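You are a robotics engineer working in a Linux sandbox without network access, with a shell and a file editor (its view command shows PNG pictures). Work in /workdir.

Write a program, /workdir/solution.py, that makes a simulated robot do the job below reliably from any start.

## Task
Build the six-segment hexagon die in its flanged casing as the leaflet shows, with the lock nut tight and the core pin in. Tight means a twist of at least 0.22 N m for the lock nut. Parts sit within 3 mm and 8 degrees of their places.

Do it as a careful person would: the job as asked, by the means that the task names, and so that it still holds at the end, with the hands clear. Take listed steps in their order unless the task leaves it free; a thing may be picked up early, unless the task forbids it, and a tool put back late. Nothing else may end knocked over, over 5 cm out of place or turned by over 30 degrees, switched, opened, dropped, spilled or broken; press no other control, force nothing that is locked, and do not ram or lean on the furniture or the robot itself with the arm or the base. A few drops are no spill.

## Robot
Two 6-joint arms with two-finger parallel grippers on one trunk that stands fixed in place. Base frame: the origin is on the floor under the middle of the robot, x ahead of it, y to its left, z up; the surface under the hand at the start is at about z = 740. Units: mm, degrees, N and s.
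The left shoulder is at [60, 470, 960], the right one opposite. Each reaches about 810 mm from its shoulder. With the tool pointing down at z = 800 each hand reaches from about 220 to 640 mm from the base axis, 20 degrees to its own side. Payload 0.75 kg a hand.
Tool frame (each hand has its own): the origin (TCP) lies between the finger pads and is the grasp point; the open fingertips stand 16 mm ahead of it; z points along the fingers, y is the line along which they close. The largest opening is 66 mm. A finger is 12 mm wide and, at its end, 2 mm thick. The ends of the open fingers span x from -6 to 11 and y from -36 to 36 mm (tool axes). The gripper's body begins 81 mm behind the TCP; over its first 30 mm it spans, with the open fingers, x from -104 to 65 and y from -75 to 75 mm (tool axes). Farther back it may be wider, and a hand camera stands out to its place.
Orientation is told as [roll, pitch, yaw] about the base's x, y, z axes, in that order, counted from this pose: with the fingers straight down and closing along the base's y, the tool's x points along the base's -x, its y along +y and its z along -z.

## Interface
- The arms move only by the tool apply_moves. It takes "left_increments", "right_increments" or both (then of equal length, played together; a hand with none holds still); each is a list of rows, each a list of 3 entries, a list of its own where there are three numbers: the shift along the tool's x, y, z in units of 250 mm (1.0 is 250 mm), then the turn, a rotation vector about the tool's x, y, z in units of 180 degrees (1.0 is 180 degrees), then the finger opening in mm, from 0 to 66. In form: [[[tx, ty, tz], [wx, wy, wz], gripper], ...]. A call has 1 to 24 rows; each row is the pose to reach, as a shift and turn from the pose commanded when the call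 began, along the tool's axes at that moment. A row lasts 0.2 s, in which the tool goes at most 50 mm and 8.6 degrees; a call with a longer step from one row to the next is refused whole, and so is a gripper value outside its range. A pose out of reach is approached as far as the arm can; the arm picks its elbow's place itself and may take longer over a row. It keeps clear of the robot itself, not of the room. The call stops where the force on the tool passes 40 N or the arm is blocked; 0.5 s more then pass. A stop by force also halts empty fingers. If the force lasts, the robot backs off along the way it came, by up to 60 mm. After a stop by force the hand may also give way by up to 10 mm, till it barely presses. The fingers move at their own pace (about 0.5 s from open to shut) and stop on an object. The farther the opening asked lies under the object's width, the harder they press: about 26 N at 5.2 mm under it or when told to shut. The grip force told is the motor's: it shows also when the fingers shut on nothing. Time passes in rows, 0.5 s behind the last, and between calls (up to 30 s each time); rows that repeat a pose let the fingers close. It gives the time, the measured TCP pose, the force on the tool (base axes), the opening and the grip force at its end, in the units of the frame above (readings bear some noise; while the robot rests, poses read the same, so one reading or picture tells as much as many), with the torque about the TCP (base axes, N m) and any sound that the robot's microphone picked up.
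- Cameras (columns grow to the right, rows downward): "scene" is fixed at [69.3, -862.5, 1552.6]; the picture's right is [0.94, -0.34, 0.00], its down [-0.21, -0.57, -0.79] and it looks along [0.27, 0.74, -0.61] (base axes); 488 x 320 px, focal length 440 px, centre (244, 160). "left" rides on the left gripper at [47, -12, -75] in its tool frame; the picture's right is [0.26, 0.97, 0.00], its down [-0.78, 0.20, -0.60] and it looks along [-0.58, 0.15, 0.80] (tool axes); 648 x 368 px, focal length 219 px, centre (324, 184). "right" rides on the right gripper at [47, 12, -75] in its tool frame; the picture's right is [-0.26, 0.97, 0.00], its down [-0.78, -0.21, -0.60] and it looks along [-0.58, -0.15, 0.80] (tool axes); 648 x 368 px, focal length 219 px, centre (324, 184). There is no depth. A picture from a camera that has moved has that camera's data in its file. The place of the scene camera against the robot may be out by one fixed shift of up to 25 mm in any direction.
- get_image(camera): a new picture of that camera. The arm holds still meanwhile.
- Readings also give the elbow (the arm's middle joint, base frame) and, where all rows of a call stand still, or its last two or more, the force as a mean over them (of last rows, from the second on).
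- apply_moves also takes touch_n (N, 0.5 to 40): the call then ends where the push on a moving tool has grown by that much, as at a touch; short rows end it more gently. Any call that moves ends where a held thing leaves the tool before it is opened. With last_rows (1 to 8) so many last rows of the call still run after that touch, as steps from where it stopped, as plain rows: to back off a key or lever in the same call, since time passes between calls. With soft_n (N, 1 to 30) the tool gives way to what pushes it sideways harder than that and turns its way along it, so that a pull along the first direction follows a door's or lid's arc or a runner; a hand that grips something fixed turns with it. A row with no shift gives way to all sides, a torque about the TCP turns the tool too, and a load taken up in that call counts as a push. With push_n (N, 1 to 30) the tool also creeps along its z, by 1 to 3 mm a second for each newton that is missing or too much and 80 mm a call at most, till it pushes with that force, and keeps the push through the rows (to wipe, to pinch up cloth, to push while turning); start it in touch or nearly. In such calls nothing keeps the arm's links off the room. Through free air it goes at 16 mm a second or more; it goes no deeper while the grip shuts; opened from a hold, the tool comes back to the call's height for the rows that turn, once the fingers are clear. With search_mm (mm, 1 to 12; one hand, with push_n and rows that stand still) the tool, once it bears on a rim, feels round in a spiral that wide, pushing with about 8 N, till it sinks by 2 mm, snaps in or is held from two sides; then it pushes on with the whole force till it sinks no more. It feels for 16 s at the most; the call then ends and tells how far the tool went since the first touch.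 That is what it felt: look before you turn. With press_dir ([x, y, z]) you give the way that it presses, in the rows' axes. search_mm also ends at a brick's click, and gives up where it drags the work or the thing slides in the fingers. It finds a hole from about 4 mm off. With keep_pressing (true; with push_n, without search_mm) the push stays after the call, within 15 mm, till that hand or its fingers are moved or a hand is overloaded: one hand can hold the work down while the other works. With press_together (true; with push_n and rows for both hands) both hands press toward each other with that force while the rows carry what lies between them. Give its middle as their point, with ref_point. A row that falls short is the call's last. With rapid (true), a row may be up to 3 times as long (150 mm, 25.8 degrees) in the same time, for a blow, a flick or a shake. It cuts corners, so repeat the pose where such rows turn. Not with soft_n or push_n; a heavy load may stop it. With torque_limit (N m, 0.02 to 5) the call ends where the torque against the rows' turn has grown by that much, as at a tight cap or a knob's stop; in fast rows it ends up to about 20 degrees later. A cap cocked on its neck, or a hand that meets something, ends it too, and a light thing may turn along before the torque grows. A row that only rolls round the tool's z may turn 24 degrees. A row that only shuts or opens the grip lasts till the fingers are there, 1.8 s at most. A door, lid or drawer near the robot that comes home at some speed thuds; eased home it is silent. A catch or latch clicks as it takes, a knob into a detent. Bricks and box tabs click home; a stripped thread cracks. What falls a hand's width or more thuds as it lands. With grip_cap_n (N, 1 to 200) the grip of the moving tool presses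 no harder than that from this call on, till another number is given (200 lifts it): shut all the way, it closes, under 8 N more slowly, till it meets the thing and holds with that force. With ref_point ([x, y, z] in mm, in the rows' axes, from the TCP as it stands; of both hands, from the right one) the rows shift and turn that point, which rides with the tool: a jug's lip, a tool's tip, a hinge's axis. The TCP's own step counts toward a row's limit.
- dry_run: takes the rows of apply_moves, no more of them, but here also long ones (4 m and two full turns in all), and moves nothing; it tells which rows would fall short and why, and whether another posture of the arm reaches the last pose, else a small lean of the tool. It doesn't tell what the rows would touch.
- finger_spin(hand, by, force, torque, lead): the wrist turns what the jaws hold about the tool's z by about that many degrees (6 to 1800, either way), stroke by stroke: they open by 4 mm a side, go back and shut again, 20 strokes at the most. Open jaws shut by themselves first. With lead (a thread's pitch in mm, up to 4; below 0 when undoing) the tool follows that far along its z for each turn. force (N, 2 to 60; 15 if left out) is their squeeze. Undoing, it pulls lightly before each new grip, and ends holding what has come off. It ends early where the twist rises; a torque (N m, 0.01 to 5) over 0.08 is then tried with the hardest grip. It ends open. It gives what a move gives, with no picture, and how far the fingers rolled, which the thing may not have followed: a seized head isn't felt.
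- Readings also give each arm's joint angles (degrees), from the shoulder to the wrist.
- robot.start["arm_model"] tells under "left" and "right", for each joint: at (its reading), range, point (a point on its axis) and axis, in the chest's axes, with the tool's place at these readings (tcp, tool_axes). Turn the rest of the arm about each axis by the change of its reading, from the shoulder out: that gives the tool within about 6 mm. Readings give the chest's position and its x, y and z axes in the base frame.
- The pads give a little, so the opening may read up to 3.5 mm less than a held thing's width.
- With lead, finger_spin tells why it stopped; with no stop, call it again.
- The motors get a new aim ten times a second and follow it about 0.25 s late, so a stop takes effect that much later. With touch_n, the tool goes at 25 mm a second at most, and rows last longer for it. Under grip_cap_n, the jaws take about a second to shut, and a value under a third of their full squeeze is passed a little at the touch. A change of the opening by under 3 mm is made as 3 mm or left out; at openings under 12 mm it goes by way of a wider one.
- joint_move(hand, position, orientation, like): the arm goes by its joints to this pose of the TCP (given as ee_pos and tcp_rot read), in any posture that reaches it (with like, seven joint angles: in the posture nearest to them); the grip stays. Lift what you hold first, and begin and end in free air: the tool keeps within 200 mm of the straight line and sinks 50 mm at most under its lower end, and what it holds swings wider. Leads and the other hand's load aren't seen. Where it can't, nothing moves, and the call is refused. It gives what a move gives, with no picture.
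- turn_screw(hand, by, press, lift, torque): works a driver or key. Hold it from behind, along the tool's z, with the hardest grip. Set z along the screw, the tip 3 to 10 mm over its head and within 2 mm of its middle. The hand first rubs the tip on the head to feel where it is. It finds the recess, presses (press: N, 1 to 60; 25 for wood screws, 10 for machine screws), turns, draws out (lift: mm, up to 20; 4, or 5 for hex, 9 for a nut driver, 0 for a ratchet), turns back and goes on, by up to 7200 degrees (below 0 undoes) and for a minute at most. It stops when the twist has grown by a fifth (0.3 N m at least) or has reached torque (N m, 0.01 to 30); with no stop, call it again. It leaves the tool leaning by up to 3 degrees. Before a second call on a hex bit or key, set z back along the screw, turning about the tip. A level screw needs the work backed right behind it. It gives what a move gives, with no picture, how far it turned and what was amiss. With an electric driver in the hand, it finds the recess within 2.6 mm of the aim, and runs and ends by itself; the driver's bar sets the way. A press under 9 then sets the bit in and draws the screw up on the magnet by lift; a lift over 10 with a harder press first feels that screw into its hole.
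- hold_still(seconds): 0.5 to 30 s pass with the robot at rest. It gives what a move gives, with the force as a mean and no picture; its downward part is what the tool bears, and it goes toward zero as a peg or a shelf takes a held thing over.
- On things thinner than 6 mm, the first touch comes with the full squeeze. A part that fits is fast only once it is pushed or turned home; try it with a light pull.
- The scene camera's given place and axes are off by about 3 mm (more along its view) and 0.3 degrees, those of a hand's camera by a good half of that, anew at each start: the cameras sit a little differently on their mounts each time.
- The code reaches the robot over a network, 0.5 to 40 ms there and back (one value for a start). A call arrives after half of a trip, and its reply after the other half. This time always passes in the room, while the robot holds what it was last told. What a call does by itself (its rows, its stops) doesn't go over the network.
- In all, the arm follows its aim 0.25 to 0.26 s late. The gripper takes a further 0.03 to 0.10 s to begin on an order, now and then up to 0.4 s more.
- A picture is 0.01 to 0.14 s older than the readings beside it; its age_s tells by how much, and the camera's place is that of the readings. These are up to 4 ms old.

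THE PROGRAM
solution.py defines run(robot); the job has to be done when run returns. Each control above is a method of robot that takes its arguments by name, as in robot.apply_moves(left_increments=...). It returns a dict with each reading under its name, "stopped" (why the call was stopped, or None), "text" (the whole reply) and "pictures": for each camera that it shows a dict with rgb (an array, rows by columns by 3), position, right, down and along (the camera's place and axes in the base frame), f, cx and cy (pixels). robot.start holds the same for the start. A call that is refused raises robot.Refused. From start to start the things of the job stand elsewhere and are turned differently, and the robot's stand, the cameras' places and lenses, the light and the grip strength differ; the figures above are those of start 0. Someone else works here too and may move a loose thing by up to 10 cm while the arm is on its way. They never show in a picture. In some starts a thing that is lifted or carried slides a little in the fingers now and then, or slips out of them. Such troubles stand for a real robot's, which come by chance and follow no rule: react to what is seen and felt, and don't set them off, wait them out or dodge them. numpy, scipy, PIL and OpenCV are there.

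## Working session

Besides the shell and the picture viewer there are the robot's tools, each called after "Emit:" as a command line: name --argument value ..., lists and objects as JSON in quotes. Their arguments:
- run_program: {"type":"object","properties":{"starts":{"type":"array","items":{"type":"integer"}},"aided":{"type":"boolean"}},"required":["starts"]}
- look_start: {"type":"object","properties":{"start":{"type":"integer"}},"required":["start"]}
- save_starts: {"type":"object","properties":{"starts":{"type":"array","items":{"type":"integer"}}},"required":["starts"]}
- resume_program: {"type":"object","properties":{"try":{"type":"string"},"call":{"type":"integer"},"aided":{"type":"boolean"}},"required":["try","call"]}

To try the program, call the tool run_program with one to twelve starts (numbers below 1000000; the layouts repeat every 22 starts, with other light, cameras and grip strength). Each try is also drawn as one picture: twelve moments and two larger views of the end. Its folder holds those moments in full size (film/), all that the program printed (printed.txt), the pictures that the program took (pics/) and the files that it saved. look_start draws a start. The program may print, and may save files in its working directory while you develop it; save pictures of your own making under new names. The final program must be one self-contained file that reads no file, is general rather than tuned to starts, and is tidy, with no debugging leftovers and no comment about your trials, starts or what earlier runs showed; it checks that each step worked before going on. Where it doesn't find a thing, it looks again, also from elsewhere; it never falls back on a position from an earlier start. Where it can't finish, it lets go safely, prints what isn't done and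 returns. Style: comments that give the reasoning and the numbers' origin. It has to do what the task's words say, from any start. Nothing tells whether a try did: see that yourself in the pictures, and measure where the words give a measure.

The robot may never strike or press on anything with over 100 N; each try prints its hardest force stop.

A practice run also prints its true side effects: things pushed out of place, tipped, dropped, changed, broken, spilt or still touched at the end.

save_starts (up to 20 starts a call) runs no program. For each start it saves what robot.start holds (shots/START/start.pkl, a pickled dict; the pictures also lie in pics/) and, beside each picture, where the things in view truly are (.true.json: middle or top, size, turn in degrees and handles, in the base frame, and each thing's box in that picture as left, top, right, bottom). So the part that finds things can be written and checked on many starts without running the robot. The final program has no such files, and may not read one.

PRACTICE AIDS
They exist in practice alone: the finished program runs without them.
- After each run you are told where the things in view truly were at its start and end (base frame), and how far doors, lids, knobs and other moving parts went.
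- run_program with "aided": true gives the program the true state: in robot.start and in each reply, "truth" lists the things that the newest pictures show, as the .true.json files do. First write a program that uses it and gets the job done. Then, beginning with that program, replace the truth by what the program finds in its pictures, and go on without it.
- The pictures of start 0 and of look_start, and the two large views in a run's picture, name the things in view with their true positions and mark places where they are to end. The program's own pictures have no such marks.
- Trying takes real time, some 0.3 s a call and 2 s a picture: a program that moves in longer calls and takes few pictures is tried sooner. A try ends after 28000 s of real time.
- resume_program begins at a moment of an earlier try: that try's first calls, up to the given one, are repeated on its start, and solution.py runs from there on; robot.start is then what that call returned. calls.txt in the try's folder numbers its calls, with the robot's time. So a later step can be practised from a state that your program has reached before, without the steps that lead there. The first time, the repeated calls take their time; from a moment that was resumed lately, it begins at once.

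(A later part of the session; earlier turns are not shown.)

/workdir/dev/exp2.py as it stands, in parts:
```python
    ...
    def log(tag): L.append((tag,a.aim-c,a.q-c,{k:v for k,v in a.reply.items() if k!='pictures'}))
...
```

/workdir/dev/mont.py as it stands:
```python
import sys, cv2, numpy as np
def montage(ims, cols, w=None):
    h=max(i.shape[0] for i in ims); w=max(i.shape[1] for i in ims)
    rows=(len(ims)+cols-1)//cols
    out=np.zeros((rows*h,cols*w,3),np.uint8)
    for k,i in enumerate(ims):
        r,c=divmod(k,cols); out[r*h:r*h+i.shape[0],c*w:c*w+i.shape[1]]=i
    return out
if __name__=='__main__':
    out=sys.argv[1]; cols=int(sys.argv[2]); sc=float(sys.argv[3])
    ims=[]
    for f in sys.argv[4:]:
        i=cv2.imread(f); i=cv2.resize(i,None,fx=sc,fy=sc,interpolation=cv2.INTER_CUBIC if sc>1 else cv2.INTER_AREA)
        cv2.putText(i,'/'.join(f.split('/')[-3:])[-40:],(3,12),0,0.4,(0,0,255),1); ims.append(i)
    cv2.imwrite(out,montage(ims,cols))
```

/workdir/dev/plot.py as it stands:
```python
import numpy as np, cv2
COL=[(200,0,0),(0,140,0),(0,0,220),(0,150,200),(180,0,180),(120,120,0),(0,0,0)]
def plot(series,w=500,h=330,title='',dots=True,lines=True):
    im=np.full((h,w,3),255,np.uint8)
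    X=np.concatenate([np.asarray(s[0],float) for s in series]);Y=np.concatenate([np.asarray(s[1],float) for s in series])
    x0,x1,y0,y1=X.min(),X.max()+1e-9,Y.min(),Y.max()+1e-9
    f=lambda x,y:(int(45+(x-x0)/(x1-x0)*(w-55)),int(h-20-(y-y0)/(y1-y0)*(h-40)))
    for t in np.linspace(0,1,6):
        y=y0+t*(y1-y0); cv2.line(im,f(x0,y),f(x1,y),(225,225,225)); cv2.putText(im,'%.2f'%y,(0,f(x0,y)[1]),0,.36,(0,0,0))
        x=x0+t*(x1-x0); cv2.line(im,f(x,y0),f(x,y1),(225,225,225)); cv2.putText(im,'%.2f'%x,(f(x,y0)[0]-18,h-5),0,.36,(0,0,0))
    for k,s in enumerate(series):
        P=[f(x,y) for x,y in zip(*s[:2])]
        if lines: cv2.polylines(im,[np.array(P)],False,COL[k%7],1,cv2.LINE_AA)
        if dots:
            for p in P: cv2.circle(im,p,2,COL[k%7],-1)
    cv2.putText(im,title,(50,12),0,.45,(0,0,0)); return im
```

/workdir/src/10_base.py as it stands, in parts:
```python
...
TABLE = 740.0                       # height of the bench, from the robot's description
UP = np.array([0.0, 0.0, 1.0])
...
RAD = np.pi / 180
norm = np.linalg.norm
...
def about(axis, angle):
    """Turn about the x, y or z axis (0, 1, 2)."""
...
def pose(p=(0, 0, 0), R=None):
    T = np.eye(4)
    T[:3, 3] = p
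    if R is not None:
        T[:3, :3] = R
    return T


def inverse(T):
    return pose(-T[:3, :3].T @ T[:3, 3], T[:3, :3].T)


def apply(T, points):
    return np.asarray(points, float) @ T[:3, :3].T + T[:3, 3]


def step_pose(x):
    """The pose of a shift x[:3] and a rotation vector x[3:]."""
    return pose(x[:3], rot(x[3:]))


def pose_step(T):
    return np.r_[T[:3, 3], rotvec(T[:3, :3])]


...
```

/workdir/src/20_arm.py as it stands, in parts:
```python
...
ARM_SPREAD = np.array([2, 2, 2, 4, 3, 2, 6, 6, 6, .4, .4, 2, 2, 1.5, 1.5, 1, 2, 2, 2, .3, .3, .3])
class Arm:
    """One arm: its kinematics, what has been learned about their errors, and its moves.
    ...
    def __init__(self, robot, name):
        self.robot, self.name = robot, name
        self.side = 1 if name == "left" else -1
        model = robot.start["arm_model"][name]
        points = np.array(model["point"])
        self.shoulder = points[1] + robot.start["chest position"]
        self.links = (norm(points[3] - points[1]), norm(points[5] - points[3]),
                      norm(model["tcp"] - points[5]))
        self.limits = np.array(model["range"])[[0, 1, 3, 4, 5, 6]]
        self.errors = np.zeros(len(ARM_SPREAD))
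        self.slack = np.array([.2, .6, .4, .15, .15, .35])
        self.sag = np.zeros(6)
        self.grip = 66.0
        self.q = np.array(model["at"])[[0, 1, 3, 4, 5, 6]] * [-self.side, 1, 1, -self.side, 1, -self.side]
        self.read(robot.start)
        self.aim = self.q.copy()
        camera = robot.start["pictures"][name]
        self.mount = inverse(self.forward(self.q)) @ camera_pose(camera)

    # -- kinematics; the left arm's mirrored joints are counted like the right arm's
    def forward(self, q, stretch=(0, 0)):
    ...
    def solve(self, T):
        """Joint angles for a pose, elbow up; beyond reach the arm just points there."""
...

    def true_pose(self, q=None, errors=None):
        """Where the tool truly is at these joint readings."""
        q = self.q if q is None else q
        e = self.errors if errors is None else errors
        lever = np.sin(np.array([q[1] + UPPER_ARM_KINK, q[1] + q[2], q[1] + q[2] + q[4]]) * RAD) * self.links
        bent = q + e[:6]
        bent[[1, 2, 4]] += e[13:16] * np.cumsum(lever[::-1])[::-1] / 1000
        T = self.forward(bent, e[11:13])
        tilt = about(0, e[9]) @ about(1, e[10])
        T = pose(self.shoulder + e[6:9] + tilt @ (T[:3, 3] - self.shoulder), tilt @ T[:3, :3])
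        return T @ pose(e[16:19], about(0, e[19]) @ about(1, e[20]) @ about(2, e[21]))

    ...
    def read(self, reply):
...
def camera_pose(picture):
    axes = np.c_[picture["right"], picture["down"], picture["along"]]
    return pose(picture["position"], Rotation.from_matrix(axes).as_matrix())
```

```bash
cd /workdir && cat > src/30_shapes.py <<'EOF'


# ---------------------------------------------------------------------------- shapes

def polygon(corners, radius, first=0.0):
    angles = (first + np.arange(corners) * 360 / corners) * RAD
    return radius * np.c_[np.cos(angles), np.sin(angles)]


def circle(diameter):
    return polygon(48, diameter / 2)


def hexagon(across_flats):
    return polygon(6, across_flats / np.sqrt(3), 30)


def oblong(x, y):
    return np.array([[-x, -y], [x, -y], [x, y], [-x, y]]) / 2


def level(outline, z):
    return np.c_[outline, np.full(len(outline), float(z))]


class Shape:
    """A part as a camera sees it: points along its edges, and convex cells that may hide them.

    `solids` and `hollows` are stacks of (height, outline); the origin is the middle of the foot.
    The shape looks the same after a turn by `period`.
    """

    def __init__(self, solids, hollows=(), period=360):
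        self.period, self.cells, self.views, edges = period, [], {}, []
        for stack, sign in [(s, 1) for s in solids] + [(h, -1) for h in hollows]:
            rims = [level(outline, z) for z, outline in stack]
            for rim in rims:
                edges += [(a, b, 0 * a, 0 * a) for a, b in zip(rim, np.roll(rim, -1, 0))]
            for low, high in zip(rims, rims[1:]):
                faces = np.cross(np.roll(low, -1, 0) - low, high - low)
                faces /= norm(faces, axis=1)[:, None]
                self.cells.append((np.r_[faces, [-UP, UP]], np.r_[(faces * low).sum(1), -low[0, 2], high[0, 2]], sign))
                for a, b, m, n in zip(low, high, faces, np.roll(faces, 1, 0)):
                    smooth = m @ n > .97        # such an edge shows only as part of the outline
                    edges.append((a, b, m * smooth, n * smooth))
        rows = []
        for a, b, m, n in edges:
            count = int(round(norm(b - a) / 1.3)) or int(a[2] == b[2])
            rows += [(a + (b - a) * (k + .5) / count, (b - a) / count, m, n) for k in range(count)]
        self.points, self.tangents, self.faces, self.next_faces = np.array(rows).transpose(1, 0, 2)
        self.hull = np.concatenate([level(outline, z) for stack in solids for z, outline in stack])
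        self.height = self.hull[:, 2].max()
        self.middle = (self.hull.min(0) + self.hull.max(0)) / 2
        self.radius = norm(self.hull - self.middle, axis=1).max()

    def hides(self, points, eye):
        """Whether the lines from these points to the eye pass through the material."""
        rays, inside = eye - points, 0
        for faces, offsets, sign in self.cells:
            rate = rays @ faces.T
            reach = (offsets - points @ faces.T) / np.where(np.abs(rate) < 1e-9, 1e-9, rate)
            leave = np.where(rate > -1e-9, reach, 1).min(1, initial=1)
            enter = np.where(rate > -1e-9, 0, reach).max(1, initial=0)
            inside = inside + sign * np.maximum(leave - enter, 0)
        return inside * norm(rays, axis=1) > .4

    def edges(self, eye):
        """The edge points and their tangents that are in sight of the eye."""
        rays = eye - self.points
        i = np.flatnonzero((rays * self.faces).sum(1) * (rays * self.next_faces).sum(1) <= 0)
        i = i[~self.hides(self.points[i], eye)]
        return self.points[i], self.tangents[i]

    def sketch(self, eye):
        """About 60 of those points, remembered for each direction of view."""
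        way = (eye - self.middle) / norm(eye - self.middle)
        key = tuple(np.rint(way * 8))
        if key not in self.views:
            points, tangents = self.edges(self.middle + 250 * np.array(key) / norm(key))
            weight = np.cumsum(norm(np.cross(tangents, way), axis=1))
            i = np.unique(np.searchsorted(weight, (np.arange(60) + .5) / 60 * weight[-1]))
            self.views[key] = points[i], tangents[i]
        return self.views[key]


def wedge(inner, outer):
    """A segment's section between two distances from the die's axis, which lies along its -x."""
    half = np.array([inner, outer]) * np.tan(30 * RAD) - .3
    return np.array([[inner, -half[0]], [outer, -half[1]], [outer, half[1]], [inner, half[0]]]) - [SEGMENT_SEAT, 0]


# The parts' sizes were measured in the hand cameras' pictures.
SEGMENT_SEAT = 12.9                 # from the die's axis to the middle of a seated segment
HOLE_FLOOR, POCKET_FLOOR, BOSS_TOP = 7.0, 22.0, 34.0
FLANGE_END = polygon(72, 46, 2.5)[np.abs(polygon(72, 46, 2.5)[:, 1]) < 28]
FLANGE = np.r_[FLANGE_END, oblong(71.4, 58)]
FLANGE = FLANGE[np.argsort(np.arctan2(FLANGE[:, 1], FLANGE[:, 0]))]
SHAPES = {
    "casing": Shape([[(0, FLANGE), (22, FLANGE)], [(22, circle(50)), (33, circle(50)), (BOSS_TOP, circle(48.4))]],
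                    [[(POCKET_FLOOR, hexagon(38.4)), (31.5, hexagon(38.4)), (BOSS_TOP, hexagon(40.4))],
                     [(HOLE_FLOOR, hexagon(13.8)), (20, hexagon(13.8)), (POCKET_FLOOR, hexagon(15.4))]], 180),
    "ejector": Shape([[(0, hexagon(13)), (38, hexagon(13))]], [[(10, circle(6.4)), (38, circle(6.4))]], 60),
    "segment": Shape([[(0, wedge(6.9, 18.9)), (28, wedge(6.9, 18.9))]]),
    "ring": Shape([[(0, circle(49)), (16, circle(49))]],
                  [[(0, hexagon(38.6)), (13.5, hexagon(38.6)), (16, hexagon(40.6))]], 60),
    "nut": Shape([[(0, circle(58)), (30, circle(58))]],
                 [[(0, circle(51)), (26, circle(51))], [(26, circle(25)), (30, circle(25))]], 0),
    "pin": Shape([[(0, circle(6)), (53, circle(6))], [(53, circle(12)), (66, circle(12))]], period=0),
    "block": Shape([[(0, oblong(98, 56)), (26, oblong(98, 56))]], period=180),
}

# A finger in the tool frame, its pad at y = 0 and its back towards +y: a wedge, and a bulge at its root.
FINGER = np.array([[-3, 0, 16], [7, 0, 16], [-3, 2, 16], [7, 2, 16],
                   [-26, 6.8, -60], [22, 6.8, -60], [22, 32, -60], [-26, 32, -60.0]])
FINGER_ROOT = np.array([[x, y, z] for x in (-26, 23) for y, z in ((8, -45), (8, -75), (50, -75), (46, -48), (36, -38), (26, -38))], float)


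def on_finger(points, side, opening):
    return (points + [0, opening / 2, 0]) * [1, side, 1]
EOF
cat > src/40_view.py <<'EOF'


# ---------------------------------------------------------------------------- pictures

class View:
    """A hand camera's picture, and the arm's readings at that time."""

    def __init__(self, arm, picture):
        self.arm, self.q, self.opening = arm, arm.q.copy(), arm.opening
        self.wobble = np.zeros(6)       # the hand's pose beyond what the arm's errors explain
        self.rgb, self.f = picture["rgb"], picture["f"]
        self.centre = np.array([picture["cx"], picture["cy"]]) - .5
        self.size = np.array(self.rgb.shape[1::-1])
        # The root evens out the grain, and lets edges on dark parts count.
        self.tone = cv2.GaussianBlur(16 * np.sqrt(self.rgb.astype(np.float32) + 6), (0, 0), .6)
        self.update()
        self.covered = np.zeros(self.rgb.shape[:2], np.uint8)
        for side in (1, -1):
            for hull in (FINGER, FINGER_ROOT):
                pixels = self.pixels(apply(inverse(arm.mount), on_finger(hull, side, self.opening)))
                cv2.fillConvexPoly(self.covered, cv2.convexHull(np.rint(pixels).astype(np.int32)), 1)
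        self.covered = cv2.dilate(self.covered, np.ones((7, 7), np.uint8))
        self.covered[[0, 1, 2, -3, -2, -1]] = self.covered[:, [0, 1, 2, -3, -2, -1]] = 1
        self.marks = None

    def update(self):
        self.tool = self.arm.true_pose(self.q, wobble=self.wobble)
        self.T = self.tool @ self.arm.mount

    def pixels(self, points):
        """Projects points given in the camera's frame."""
        return points[..., :2] / np.maximum(points[..., 2:], 1) * self.f + self.centre

    def at(self, pixels):
        """Index of these pixels in the picture; those outside fall on its rim, which is covered."""
        i = np.rint(np.clip(pixels, 0, self.size - 1)).astype(int)
        return i[..., 1], i[..., 0]

    def spot(self, points):
        return self.at(self.pixels(apply(inverse(self.T), points)))

    def sees(self, points, within=480):
        return (self.covered[self.spot(points)] == 0) & (norm(points - self.T[:3, 3], axis=-1) < within)

    def project_edges(self, points, tangents):
        """Pixels, normals and lengths in the picture of edge points given in the camera's frame."""
        pixels = self.pixels(points)
        along = self.pixels(points + tangents / 2) - self.pixels(points - tangents / 2)
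        length = norm(along, axis=-1) + 1e-9
        return pixels, along[..., ::-1] * [1, -1] / length[..., None], length

    def crossings(self, pixels, normals, reach):
        """Along each normal, the offsets of the picture's edges and their weights (0 to 1)."""
        offsets = np.arange(-reach - 1, reach + 1.01, .5)
        profile = 0
        for shift, share in ((-1.3, .3), (0, .4), (1.3, .3)):
            line = (pixels + shift * normals[:, ::-1] * [-1, 1])[:, None] + normals[:, None] * offsets[:, None]
            profile = profile + share * cv2.remap(self.tone, line.astype(np.float32), None, cv2.INTER_CUBIC,
                                                  borderMode=cv2.BORDER_REPLICATE)
        slope = norm(profile[:, 2:] - profile[:, :-2], axis=2)
        a, b, c = slope[:, :-2], slope[:, 1:-1], slope[:, 2:]
        peak = (b > a) & (b >= c)
        return (offsets[2:-2] + .25 * peak * (a - c) / np.minimum(a - 2 * b + c, -1e-6),
                peak * b * b / (b * b + 12 ** 2))       # grain alone gives slopes of about 4

    def edge_marks(self):
        """For eight directions, how much more of an edge runs that way at each pixel than the other ways."""
        if self.marks is None:
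            soft = cv2.GaussianBlur(self.tone, (0, 0), .7)
            dx, dy = cv2.Sobel(soft, -1, 1, 0) / 8, cv2.Sobel(soft, -1, 0, 1) / 8
            xx, xy, yy = (dx * dx).sum(2), (dx * dy).sum(2), (dy * dy).sum(2)
            turns = np.arange(8, dtype=np.float32)[:, None, None] * np.pi / 4
            across = np.maximum((xx - yy) * np.cos(turns) + 2 * xy * np.sin(turns), 0)
            marks = across / (xx + yy + 8 ** 2)
            self.marks = ((marks - .5 * marks.mean(0)) * (self.covered == 0)).astype(np.float16)
        return self.marks

    def hues(self):
        """Green over red and green over blue, as logarithms, and the logarithm of the brightness."""
        logs = np.log(cv2.GaussianBlur(self.rgb.astype(np.float32), (0, 0), 1) + 8)
        return logs[..., 1] - logs[..., 0], logs[..., 1] - logs[..., 2], logs.mean(2)

    def mat(self):
        """The pixels of the green mat: large smooth patches of the picture's usual green."""
        red, blue, light = self.hues()
        slope = np.hypot(cv2.Sobel(light, -1, 1, 0), cv2.Sobel(light, -1, 0, 1)) / 8
        green = (red > .08) & (blue > 0) & (slope < .01) & (light > 4) & (self.covered == 0)
        if green.sum() < 1000:
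            return np.zeros_like(green)
        usual = np.median(red[green]), np.median(blue[green])
        like = (np.hypot(red - usual[0], blue - usual[1]) < .6 * np.hypot(usual[0], usual[1] / 2)) & (slope < .035)
        _, labels, stats, _ = cv2.connectedComponentsWithStats(like.astype(np.uint8), connectivity=4)
        return (stats[:, cv2.CC_STAT_AREA] > 1000)[labels] & like

    def islands(self):
        """Rays (in the camera's frame) to whatever stands free on the mat, and its solid angles."""
        things = cv2.erode((~self.mat() | (self.covered > 0)).astype(np.uint8), np.ones((3, 3), np.uint8))
        count, labels, stats, middles = cv2.connectedComponentsWithStats(things)
        keep = np.setdiff1d(np.flatnonzero(stats[:, cv2.CC_STAT_AREA] > 30), np.r_[0, labels[self.covered > 0]])
        rays = np.c_[(middles[keep] - self.centre) / self.f, np.ones(len(keep))]
        length = norm(rays, axis=1)
        return rays / length[:, None], stats[keep, cv2.CC_STAT_AREA] / self.f ** 2 / length ** 3


def ground(T, rays, height=TABLE):
    """Where a camera's rays meet a level plane."""
    rays = rays @ T[:3, :3].T
    return T[:3, 3] + rays * ((height - T[2, 3]) / np.minimum(rays[..., 2:], -.05))
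EOF
python3 - <<'EOF'
import re
s=open('/workdir/src/20_arm.py').read()
s=s.replace("def true_pose(self, q=None, errors=None):","def true_pose(self, q=None, errors=None, wobble=None):")
s=s.replace("        return T @ pose(e[16:19], about(0, e[19]) @ about(1, e[20]) @ about(2, e[21]))","        e = e[16:22] + (self.wobble if wobble is None else wobble)\n        return T @ pose(e[:3], about(0, e[3]) @ about(1, e[4]) @ about(2, e[5]))")
s=s.replace("        self.errors = np.zeros(len(ARM_SPREAD))\n","        self.errors, self.wobble = np.zeros(len(ARM_SPREAD)), np.zeros(6)\n")
open('/workdir/src/20_arm.py','w').write(s)
EOF
cat > dev/lib.py <<'EOF'
import sys,pickle,json,glob,time; sys.path.insert(0,'/workdir/dev')
for _f in sorted(glob.glob('/workdir/src/*.py')): exec(compile(open(_f).read(),_f,'exec'))
from mont import montage
np.set_printoptions(precision=2,suppress=True,linewidth=220,floatmode='fixed',sign=' ')
NAMES={'flanged casing':'casing','hex ejector':'ejector','carbide segment':'segment','clamp ring':'ring','lock nut':'nut','core pin':'pin','pin block':'block'}
def truth(s):
    out={}
    for f in glob.glob(f'/workdir/shots/{s%22}/pics/*.true.json'):
        for t in json.load(open(f))['things']: out[(t['name'],*t['centre'])]=t
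    return [(NAMES.get(t['name'],t['name']),np.array(t['centre']),t['yaw'],t['tilt']) for t in out.values()]
def survey(s):
    st,LOG=pickle.load(open(glob.glob(f'/workdir/runs/*_start{s}/survey.pkl')[0],'rb'))
    class R: start=st
    arms={n:Arm(R,n) for n in ('left','right')}; views=[]
    for n,tag,pic,q,o in LOG:
        arms[n].q=q; arms[n].opening=o; views.append(View(arms[n],pic))
    return R,list(arms.values()),views
def ortho(v,im=None,box=(150,800,-550,600),sc=1.5,z=740):
    X,Y=np.meshgrid(np.arange(box[1],box[0],-sc),np.arange(box[3],box[2],-sc),indexing='ij'); P=np.stack([X,Y,X*0+z],-1)
    return (v.rgb[:,:,::-1] if im is None else im)[v.spot(P)],v.sees(P)
EOF
for s in 0 1 2 3 4 5 6 7 8 9 10; do mv runs/007_start$s/log.pkl runs/007_start$s/survey.pkl; done
cat > /tmp/a.py <<'EOF'
exec(open('/workdir/dev/lib.py').read())
print({k:len(s.points) for k,s in SHAPES.items()})
ims=[]
for s,i in ((0,1),(1,4),(2,8),(4,11),(5,5),(6,9),(7,12),(9,2),(10,13)):
    R,arms,views=survey(s); v=views[i]
    im=(255*(v.rgb[:,:,::-1]/255.)**.7).astype(np.uint8).copy(); m=v.mat()
    for M,c in ((v.covered,(0,0,255)),(m.astype(np.uint8),(255,0,0))):
        cv2.drawContours(im,cv2.findContours(M,cv2.RETR_LIST,cv2.CHAIN_APPROX_NONE)[0],-1,c,1)
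    for u in v.pixels(v.islands()[0]*100): cv2.circle(im,tuple(u.astype(int).tolist()),3,(0,255,255),-1)
    ims.append(cv2.resize(im,None,fx=.8,fy=.8,interpolation=cv2.INTER_AREA))
cv2.imwrite('/workdir/v/a.png',montage(ims,3))
EOF
python3 /tmp/a.py
```

```text
{'casing': 2320, 'ejector': 1398, 'segment': 176, 'ring': 1152, 'nut': 2880, 'pin': 2640, 'block': 552}
```

View /workdir/v/a.png

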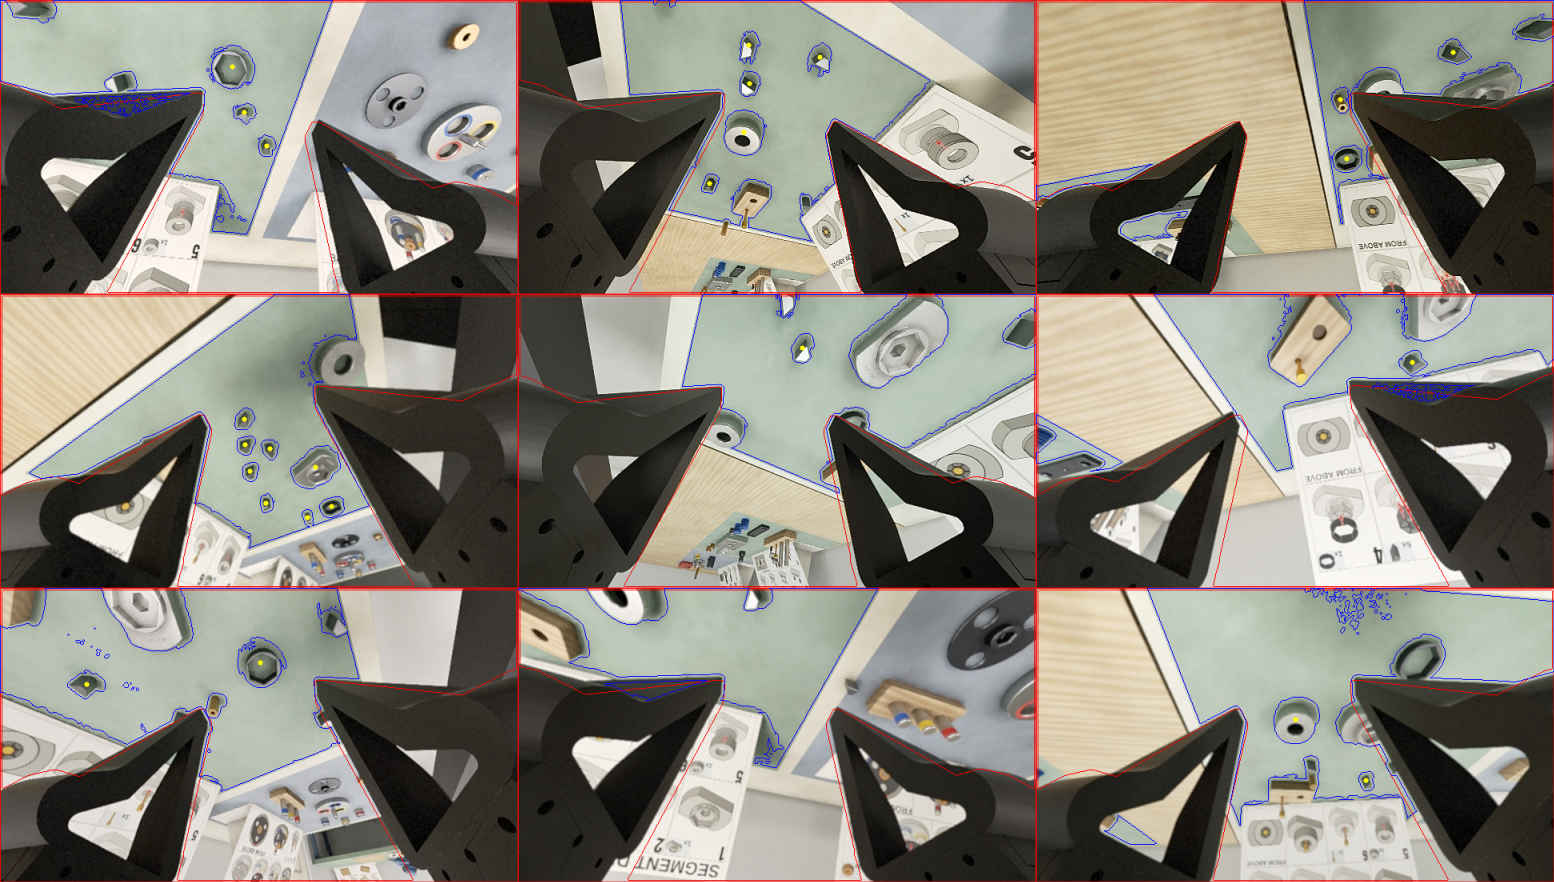

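```bash
cd /workdir && python3 - <<'EOF'
s=open('/workdir/src/40_view.py').read()
a=s.index("        self.update()\n"); b=s.index("    def update(self)")
s=s[:a]+'''        self.update()
        self.cover()

    def cover(self):
        """Marks the pixels that the fingers take up, and the picture's rim."""
        self.covered, self.marks = np.zeros(self.rgb.shape[:2], np.uint8), None
        for side in (1, -1):
            for hull in (FINGER, FINGER_ROOT):
                pixels = self.pixels(apply(inverse(self.arm.mount), on_finger(hull, side, self.opening)))
                cv2.fillConvexPoly(self.covered, cv2.convexHull(np.rint(pixels).astype(np.int32)), 1)
        self.covered = cv2.dilate(self.covered, np.ones((5, 5), np.uint8))
        self.covered[[0, 1, 2, -3, -2, -1]] = self.covered[:, [0, 1, 2, -3, -2, -1]] = 1

'''+s[b:]
s=s.replace('''        self.rgb, self.f = picture["rgb"], picture["f"]''','''        self.rgb, self.focal = picture["rgb"], picture["f"]''')
s=s.replace('''        self.T = self.tool @ self.arm.mount
''','''        self.T = self.tool @ self.arm.mount
        self.f = self.focal * (1 + self.arm.zoom / 100)
''')
s=s.replace("(slope < .035)\n","(slope < .035)\n        like &= self.covered == 0\n")
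open('/workdir/src/40_view.py','w').write(s)
s=open('/workdir/src/20_arm.py').read()
s=s.replace("        self.mount = inverse(self.forward(self.q)) @ camera_pose(camera)\n","        self.mount, self.zoom = inverse(self.forward(self.q)) @ camera_pose(camera), 0.0\n")
open('/workdir/src/20_arm.py','w').write(s)
s=open('/workdir/src/30_shapes.py').read()
s+='''

def finger_end(side):
    """The last 36 mm of a finger."""
    tip = FINGER[[0, 1, 3, 2]] * [1, side, 1]
    cut = tip + (FINGER[4:] * [1, side, 1] - tip) * 36 / 76
    return Shape([[(-20, cut[::side, :2]), (16, tip[::side, :2])]])
'''
open('/workdir/src/30_shapes.py','w').write(s)
EOF
cat > src/50_scene.py <<'EOF'


# ---------------------------------------------------------------------------- where things are

WOBBLE = np.array([.6, .6, .6, .15, .15, .15])      # of a hand's pose, from picture to picture
MISFIT = np.array([.15, .15, .15, .3, .3, .3])      # of a part's pose, however sharp the picture
CAMERA_SPREAD = np.array([2, 2, 2, .2, .2, .2, 1])  # a hand camera's mount, and its lens in per cent
ON_TABLE = np.array([4, 4, .1, .02, .02, 8])


def adjoint(T):
    """Turns a small step in the frame T into one in the frame that T is given in."""
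    R, p = T[:3, :3], T[:3, 3]
    return np.block([[R, np.cross(p, R.T).T * RAD], [np.zeros((3, 3)), R]])


class Thing:
    """A part, with its pose relative to what carries it: the table (None), an arm or another part."""

    def __init__(self, kind, local, parent=None, shape=None):
        self.kind, self.local, self.parent = kind, local, parent
        self.shape = shape or SHAPES[kind]
        self.index = None               # of its pose among the scene's unknowns

    def pose(self, view=None):
        if self.parent is None:
            return self.local
        if isinstance(self.parent, Thing):
            return self.parent.pose(view) @ self.local
        return (view.tool if view and view.arm is self.parent else self.parent.true_pose()) @ self.local

    def middle(self, view=None):
        return apply(self.pose(view), self.shape.middle)


class Scene:
    """One running estimate of the arms' errors and the parts' poses, with their joint covariance.

    A picture tells where a part's edges lie against the camera. The same parts seen from many
    postures thus tell the arms' errors too, which reach 35 mm at the fingertips.
    """

    def __init__(self, arms):
        self.arms, self.things = arms, []
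        spread = np.r_[ARM_SPREAD, CAMERA_SPREAD]
        self.cov = np.diag(np.tile(spread, len(arms)) ** 2)
        self.index = {arm: k * len(spread) + np.arange(len(spread)) for k, arm in enumerate(arms)}

    def add(self, thing, spread=ON_TABLE):
        self.things.append(thing)
        thing.index = len(self.cov) + np.arange(6)
        self.cov = np.pad(self.cov, (0, 6))
        self.put(thing, thing.local, thing.parent, spread)
        return thing

    def put(self, thing, local, parent=None, spread=ON_TABLE):
        """Starts a thing's estimate afresh."""
        thing.local, thing.parent = local, parent
        self.cov[thing.index] = self.cov[:, thing.index] = 0
        self.cov[thing.index, thing.index] = np.asarray(spread, float) ** 2

    def edges(self, view, thing, others=()):
        """The thing's edge points that the view should show, in the thing's frame and in the picture."""
        T = inverse(view.T) @ thing.pose(view)
        points, tangents = thing.shape.edges(inverse(T)[:3, 3])
        seen = apply(T, points)
        pixels, normals, length = view.project_edges(seen, tangents @ T[:3, :3].T)
        i = np.flatnonzero((seen[:, 2] > 20) & ((view.covered[view.at(pixels)] == 0) | (thing.kind == "finger")))
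        middle = apply(T, thing.shape.middle)
        for other in others:
            back = inverse(other.pose(view)) @ view.T
            aside = norm(np.cross(apply(inverse(back), other.shape.middle), middle)) / norm(middle)
            if other is not thing and len(i) and aside < other.shape.radius + thing.shape.radius:
                i = i[~other.shape.hides(apply(back, seen[i]), back[:3, 3])]
        return T, points[i], pixels[i], normals[i], length[i]

    def adjust(self, views, things, widths=(2.5, 1.8, 1.3, 1, .7, .7)):
        """Fits the things' edges to the pictures. Each edge point is drawn to the picture's edges
        near it, within a width (in pixels) that narrows round by round."""
        n, errors = len(self.cov), len(ARM_SPREAD)
        prior = np.diag(np.r_[np.zeros(n), np.tile(WOBBLE ** -2, len(views))])
        prior[:n, :n] = np.linalg.inv(self.cov)
        total = np.zeros(len(prior))
        by_errors = [np.array([pose_step(inverse(v.tool) @ v.arm.true_pose(v.q, v.arm.errors + d, v.wobble))
                               for d in np.eye(errors) * .1]).T / .1 for v in views]
        for width in widths:
            fits = []
            for k, view in enumerate(views):
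                own = self.index[view.arm]
                for thing in things:
                    if isinstance(thing.parent, Arm) and thing.parent is not view.arm:
                        continue
                    if not 20 < apply(inverse(view.T), thing.middle(view))[2] < 450:
                        continue
                    T, points, pixels, normals, length = self.edges(view, thing, self.things)
                    if len(points) < 8:
                        continue
                    # How the unknowns move the thing against the camera; the last row is the lens.
                    M = np.zeros((7, len(prior)))
                    M[:6, own[errors:-1]] = -adjoint(inverse(T))
                    M[6, own[-1]] = 1
                    if thing.index is not None:
                        M[:6, thing.index] = np.eye(6)
                    if isinstance(thing.parent, Thing):
                        M[:6, thing.parent.index] = adjoint(inverse(thing.local))
                    if thing.parent is not view.arm:
                        by_tool = -adjoint(inverse(thing.pose(view)) @ view.tool)
                        M[:6, own[:errors]] = by_tool @ by_errors[k]
                        M[:6, n + 6 * k:n + 6 * k + 6] = by_tool
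                    seen = apply(T, points)
                    across = (normals * (pixels - view.centre)).sum(1)
                    push = np.c_[normals, -across / view.f] * view.f / seen[:, 2:] @ T[:3, :3]
                    J = np.c_[push, np.cross(points, push) * RAD, across / 100]
                    # Points count as independent, and good to 0.6 px, from 3 px apart.
                    fits.append((M, J, np.minimum(length / 3, 1) / .6 ** 2,
                                 *view.crossings(pixels, normals, np.ceil(2.5 * width + 1))))
            step = np.zeros(len(prior))
            for _ in range(4):
                H, g = prior.copy(), -prior @ total
                for M, J, share, offsets, strengths in fits:
                    pull = strengths * np.exp(-.5 * ((offsets - (J @ (M @ step))[:, None]) / width) ** 2)
                    weight = share * pull.sum(1) / (pull.sum(1) + .25)
                    goal = (pull * offsets).sum(1) / (pull.sum(1) + 1e-9)
                    h = (J.T * weight) @ J
                    soften = M.T @ np.linalg.inv(np.eye(7) + h * np.r_[MISFIT, 0] ** 2)
                    H += soften @ h @ M
                    g += soften @ ((J.T * weight) @ goal)
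                step = np.linalg.solve(H, g)
            total += step
            self.shift(step[:n])
            for k, view in enumerate(views):
                view.wobble += step[n + 6 * k:n + 6 * k + 6]
                view.update()
        self.cov = np.linalg.inv(H)[:n, :n]
        self.cov = (self.cov + self.cov.T) / 2

    def shift(self, step):
        for arm, own in self.index.items():
            arm.errors = arm.errors + step[own[:-7]]
            arm.mount = arm.mount @ step_pose(step[own[-7:-1]])
            arm.zoom += step[own[-1]]
        for thing in self.things:
            thing.local = thing.local @ step_pose(step[thing.index])

    def fit_mounts(self, views):
        """Finds how each camera sits on its hand from the open fingers in its pictures."""
        fingers = [Thing("finger", pose([0, side * arm.opening / 2, 0]), arm, finger_end(side))
                   for arm in self.arms for side in (1, -1)]
        self.adjust(views, fingers, (6, 5, 4, 3, 2, 1.5, 1, 1))
        for view in views:
            view.cover()

    def rough_out(self, views):
        """A first estimate of the arms' errors: those at which the pictures agree on where the
        islands on the mat lie. Their middles are about 14 mm above it."""
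        islands = [view.islands() for view in views]
        spread = np.tile(ARM_SPREAD[:9], (len(self.arms), 1))

        def places(x):
            errors = dict(zip(self.arms, np.pad(x.reshape(spread.shape) * spread, ((0, 0), (0, len(ARM_SPREAD) - 9)))))
            return [ground(v.arm.true_pose(v.q, errors[v.arm]) @ v.arm.mount, rays, TABLE + 14)
                    for v, (rays, _) in zip(views, islands)]

        x = np.zeros(spread.size)
        for apart, within in ((75, 14), (25, 9), (0, 9), (0, 6)):
            spots, pairs = places(x), []
            distances = [norm(p - v.T[:3, 3], axis=1) for p, v in zip(spots, views)]
            sizes = [np.log(d * np.sqrt(area)) for d, (_, area) in zip(distances, islands)]
            for a in range(len(views)):
                for b in range(a):
                    gaps = spots[a][:, None] - spots[b]
                    i, j = np.nonzero((np.abs(sizes[a][:, None] - sizes[b]) < .35) & (norm(gaps, axis=2) < apart + within)
                                      & (distances[a][:, None] < 450) & (distances[b] < 450))
                    if apart and len(i):        # keep the largest group of pairs with one gap in common
                        alike = norm(gaps[i, j][:, None] - gaps[i, j], axis=2) < within
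                        best = alike[alike.sum(1).argmax()]
                        best &= best.sum() > (2 if apart > 30 else 1)
                        i, j = i[best], j[best]
                    pairs.append((a, i, b, j))

            def misses(x):
                spots = places(x)
                return np.concatenate([(spots[a][i] - spots[b][j])[:, :2].ravel() / 4 for a, i, b, j in pairs])

            # The misses are weighed robustly, the prior is not.
            x = least_squares(lambda x: np.r_[np.arcsinh(misses(x)), x], x, diff_step=None, max_nfev=15).x
        for arm, errors in zip(self.arms, x.reshape(spread.shape) * spread):
            arm.errors[:9] = errors
        for view in views:
            view.update()
EOF
cat > /tmp/a.py <<'EOF'
exec(open('/workdir/dev/lib.py').read())
ims=[]
for s in range(11):
    R,arms,views=survey(s); sc=Scene(arms); t=time.time(); sc.fit_mounts(views); t1=time.time(); sc.rough_out(views)
    tr=np.array([t[1] for t in truth(s)]); msg=''
    for a in arms:
        P=np.concatenate([ground(v.T,v.islands()[0],754) for v in views if v.arm is a]); d=P[:,None,:2]-tr[:,:2]; d=d[np.arange(len(P)),norm(d,axis=2).argmin(1)]; m=np.median(d,0)
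        print(s,a.name[0],a.mount[:3,3],'z%.2f'%a.zoom,a.errors[:9],len(P),m,'%.1f'%np.median(norm(d-m,axis=1)),'%.1f %.1f'%(t1-t,time.time()-t1))
    if s in(0,1,3,4,6,9):
        S=0;W=0
        for v in views:
            im,ok=ortho(v,sc=2.2,z=745); S=S+im*ok[...,None]*1.; W=W+ok
        ims.append((S/np.maximum(W,1)[...,None]).astype(np.uint8))
cv2.imwrite('/workdir/v/a.png',montage(ims,3))
EOF
python3 /tmp/a.py
```

```text
0 l [ 45.54  -8.59 -77.76] z7.20 [ 0.71 -0.29 -1.12 -1.65  3.52  1.84  0.47  5.03  4.57] 24 [-2.29 -2.06] 3.8 0.4 1.4
0 r [ 44.87  12.24 -78.03] z3.31 [ 0.13 -0.13 -0.10 -1.12  1.26 -0.85 -0.47 -5.03  4.66] 24 [-1.19 -3.18] 3.3 0.4 1.5
1 l [ 50.67  -8.51 -85.86] z12.72 [ 0.59 -0.74 -1.04 -4.88  0.78  2.98  0.51  0.64  1.58] 17 [-8.85 -7.94] 3.2 0.5 1.8
1 r [ 42.73   9.30 -69.32] z-4.14 [ 0.31 -0.32  0.23  0.09 -0.36  2.01 -0.51 -0.64 -0.60] 12 [-9.14 -7.40] 3.7 0.5 1.9
2 l [ 42.74  -8.83 -67.95] z-8.64 [-0.13 -1.33  2.91  2.85 -0.17 -1.48  0.54 -7.13 -4.87] 21 [-14.30  21.78] 4.8 0.5 1.3
2 r [ 44.26   5.59 -71.15] z2.55 [ 1.05  0.50 -2.01  0.27  0.81 -0.54 -0.54  7.13  3.11] 23 [-13.54  22.79] 5.2 0.5 1.4
3 l [ 42.11  -5.74 -66.89] z-2.24 [ 0.80  0.23 -0.66 -0.40  2.14 -3.04  0.35 -0.42  6.31] 28 [-1.58 13.16] 3.5 0.4 1.2
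3 r [ 42.71   6.07 -71.80] z1.98 [-0.15 -0.03 -1.74  1.74  1.44 -1.48 -0.35  0.42  2.30] 18 [-1.37 11.00] 4.6 0.4 1.3
4 l [ 42.68 -10.79 -66.97] z-6.00 [-0.14 -0.74  0.44 -1.41  1.10  0.98 -0.88 -4.80 -7.70] 30 [-16.09   1.30] 3.1 0.4 1.4
4 r [ 42.25   6.77 -67.96] z-1.87 [-1.39 -1.43  1.74  4.67  2.22  3.77  0.88  4.80  0.98] 22 [-16.21   2.49] 2.3 0.4 1.4
5 l [ 43.80 -12.51 -72.45] z-4.30 [ 0.38 -1.69  1.25 -2.79 -0.48  4.53  0.35 -9.79 -6.79] 20 [ -4.78 -12.28] 3.0 0.4 1.3
5 r [ 42.05  11.69 -63.72] z-10.59 [ 0.29 -0.63  1.05 -1.32 -0.10  4.60 -0.35  9.79 -1.61] 17 [ -3.74 -10.41] 4.9 0.4 1.4
6 l [ 44.19 -10.60 -69.25] z-6.33 [ 1.11  0.88  0.04 -1.99  0.17 -2.14  1.15 -2.83 -0.78] 15 [-12.45   5.87] 4.0 0.4 0.9
6 r [ 42.16  10.81 -75.20] z1.39 [ 0.99 -0.62  0.30  0.45 -0.79  0.62 -1.15  2.83  0.50] 21 [-9.27  6.10] 4.9 0.4 0.9
7 l [ 43.20  -6.48 -66.27] z-5.66 [-0.21  0.87 -1.01  5.47 -0.26 -0.27  0.60 -3.14 -1.17] 18 [  8.13  15.28] 3.6 0.4 1.5
7 r [ 47.28   9.52 -80.51] z9.88 [ 1.26 -1.72 -0.68  0.62  0.61  0.55 -0.60  3.14  2.65] 22 [ 4.30  8.60] 8.0 0.4 1.6
8 l [ 43.70  -7.34 -66.22] z-9.33 [-0.23 -1.38  1.91  1.76 -0.86 -2.39  0.54 -6.35 -6.11] 27 [-6.08 13.21] 3.6 0.4 1.3
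8 r [ 44.86  11.06 -76.62] z3.63 [ 1.08 -0.97  0.35 -1.00 -0.61 -2.76 -0.54  6.35  1.53] 21 [-5.01 13.55] 3.1 0.4 1.4
9 l [ 46.69 -10.49 -83.59] z11.69 [ 0.80 -2.22  0.89 -4.00  0.68  0.35  0.27  9.59  0.54] 16 [-14.67   8.50] 6.7 0.5 1.5
9 r [ 47.71  13.31 -81.09] z5.05 [-0.28 -0.20 -0.65  3.28  2.64 -2.16 -0.27 -9.59  4.40] 18 [-10.58   4.36] 3.2 0.5 1.6
10 l [ 43.14 -11.78 -70.17] z-5.56 [ 0.50 -0.50  1.53  1.25  1.78  4.37  0.75 -4.44 -5.17] 28 [-15.47   8.74] 5.4 0.4 1.4
10 r [ 44.09   9.58 -73.66] z2.40 [ 0.91 -0.17 -0.00  0.09 -0.58  0.73 -0.75  4.44  4.56] 16 [-12.98  10.41] 5.9 0.4 1.5
```

View /workdir/v/a.png

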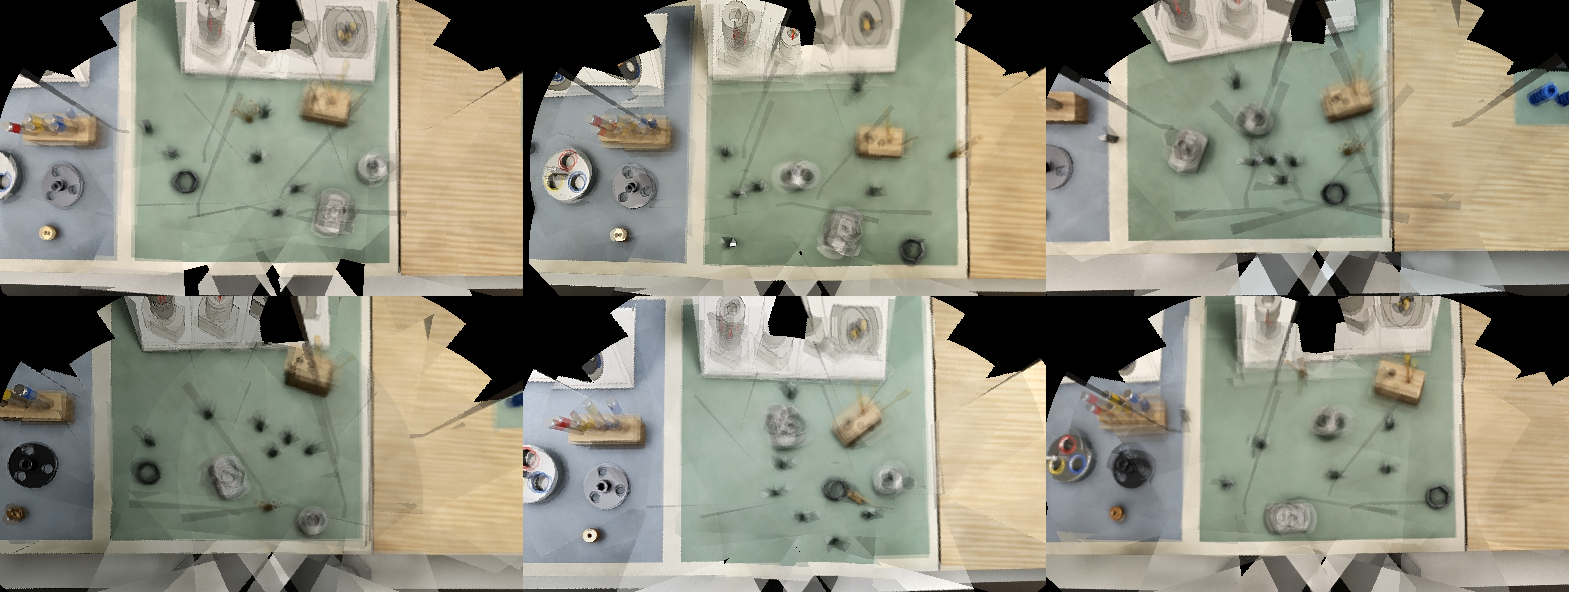

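```bash
cd /workdir && cat > /tmp/a.py <<'EOF'
exec(open('/workdir/dev/lib.py').read())
from plot import COL
ims=[]; D={}
for s in range(11):
    R,arms,views=survey(s)
    for a in arms:
        g=np.max([cv2.GaussianBlur(v.rgb,(0,0),.7).min(2) for v in views if v.arm is a],0); med=np.median([v.rgb for v in views if v.arm is a],0)
        D[s,a.name]=med
pickle.dump(D,open('/tmp/med.pkl','wb'))
for n in('left','right'):
    im=np.full((260*3,520*3,3),255,np.uint8)
    for s in range(11):
        g=cv2.resize(D[s,n][40:300,64:584].mean(2).astype(np.float32),None,fx=3,fy=3,interpolation=cv2.INTER_CUBIC)
        cs=cv2.findContours((g<75).astype(np.uint8),cv2.RETR_EXTERNAL,cv2.CHAIN_APPROX_NONE)[0]
        cv2.drawContours(im,[c for c in cs if len(c)>500],-1,COL[s%7],1)
    ims.append(im[100:620])
cv2.imwrite('/workdir/v/a.png',montage(ims,1))
EOF
python3 /tmp/a.py
```

```text
(no output)
```

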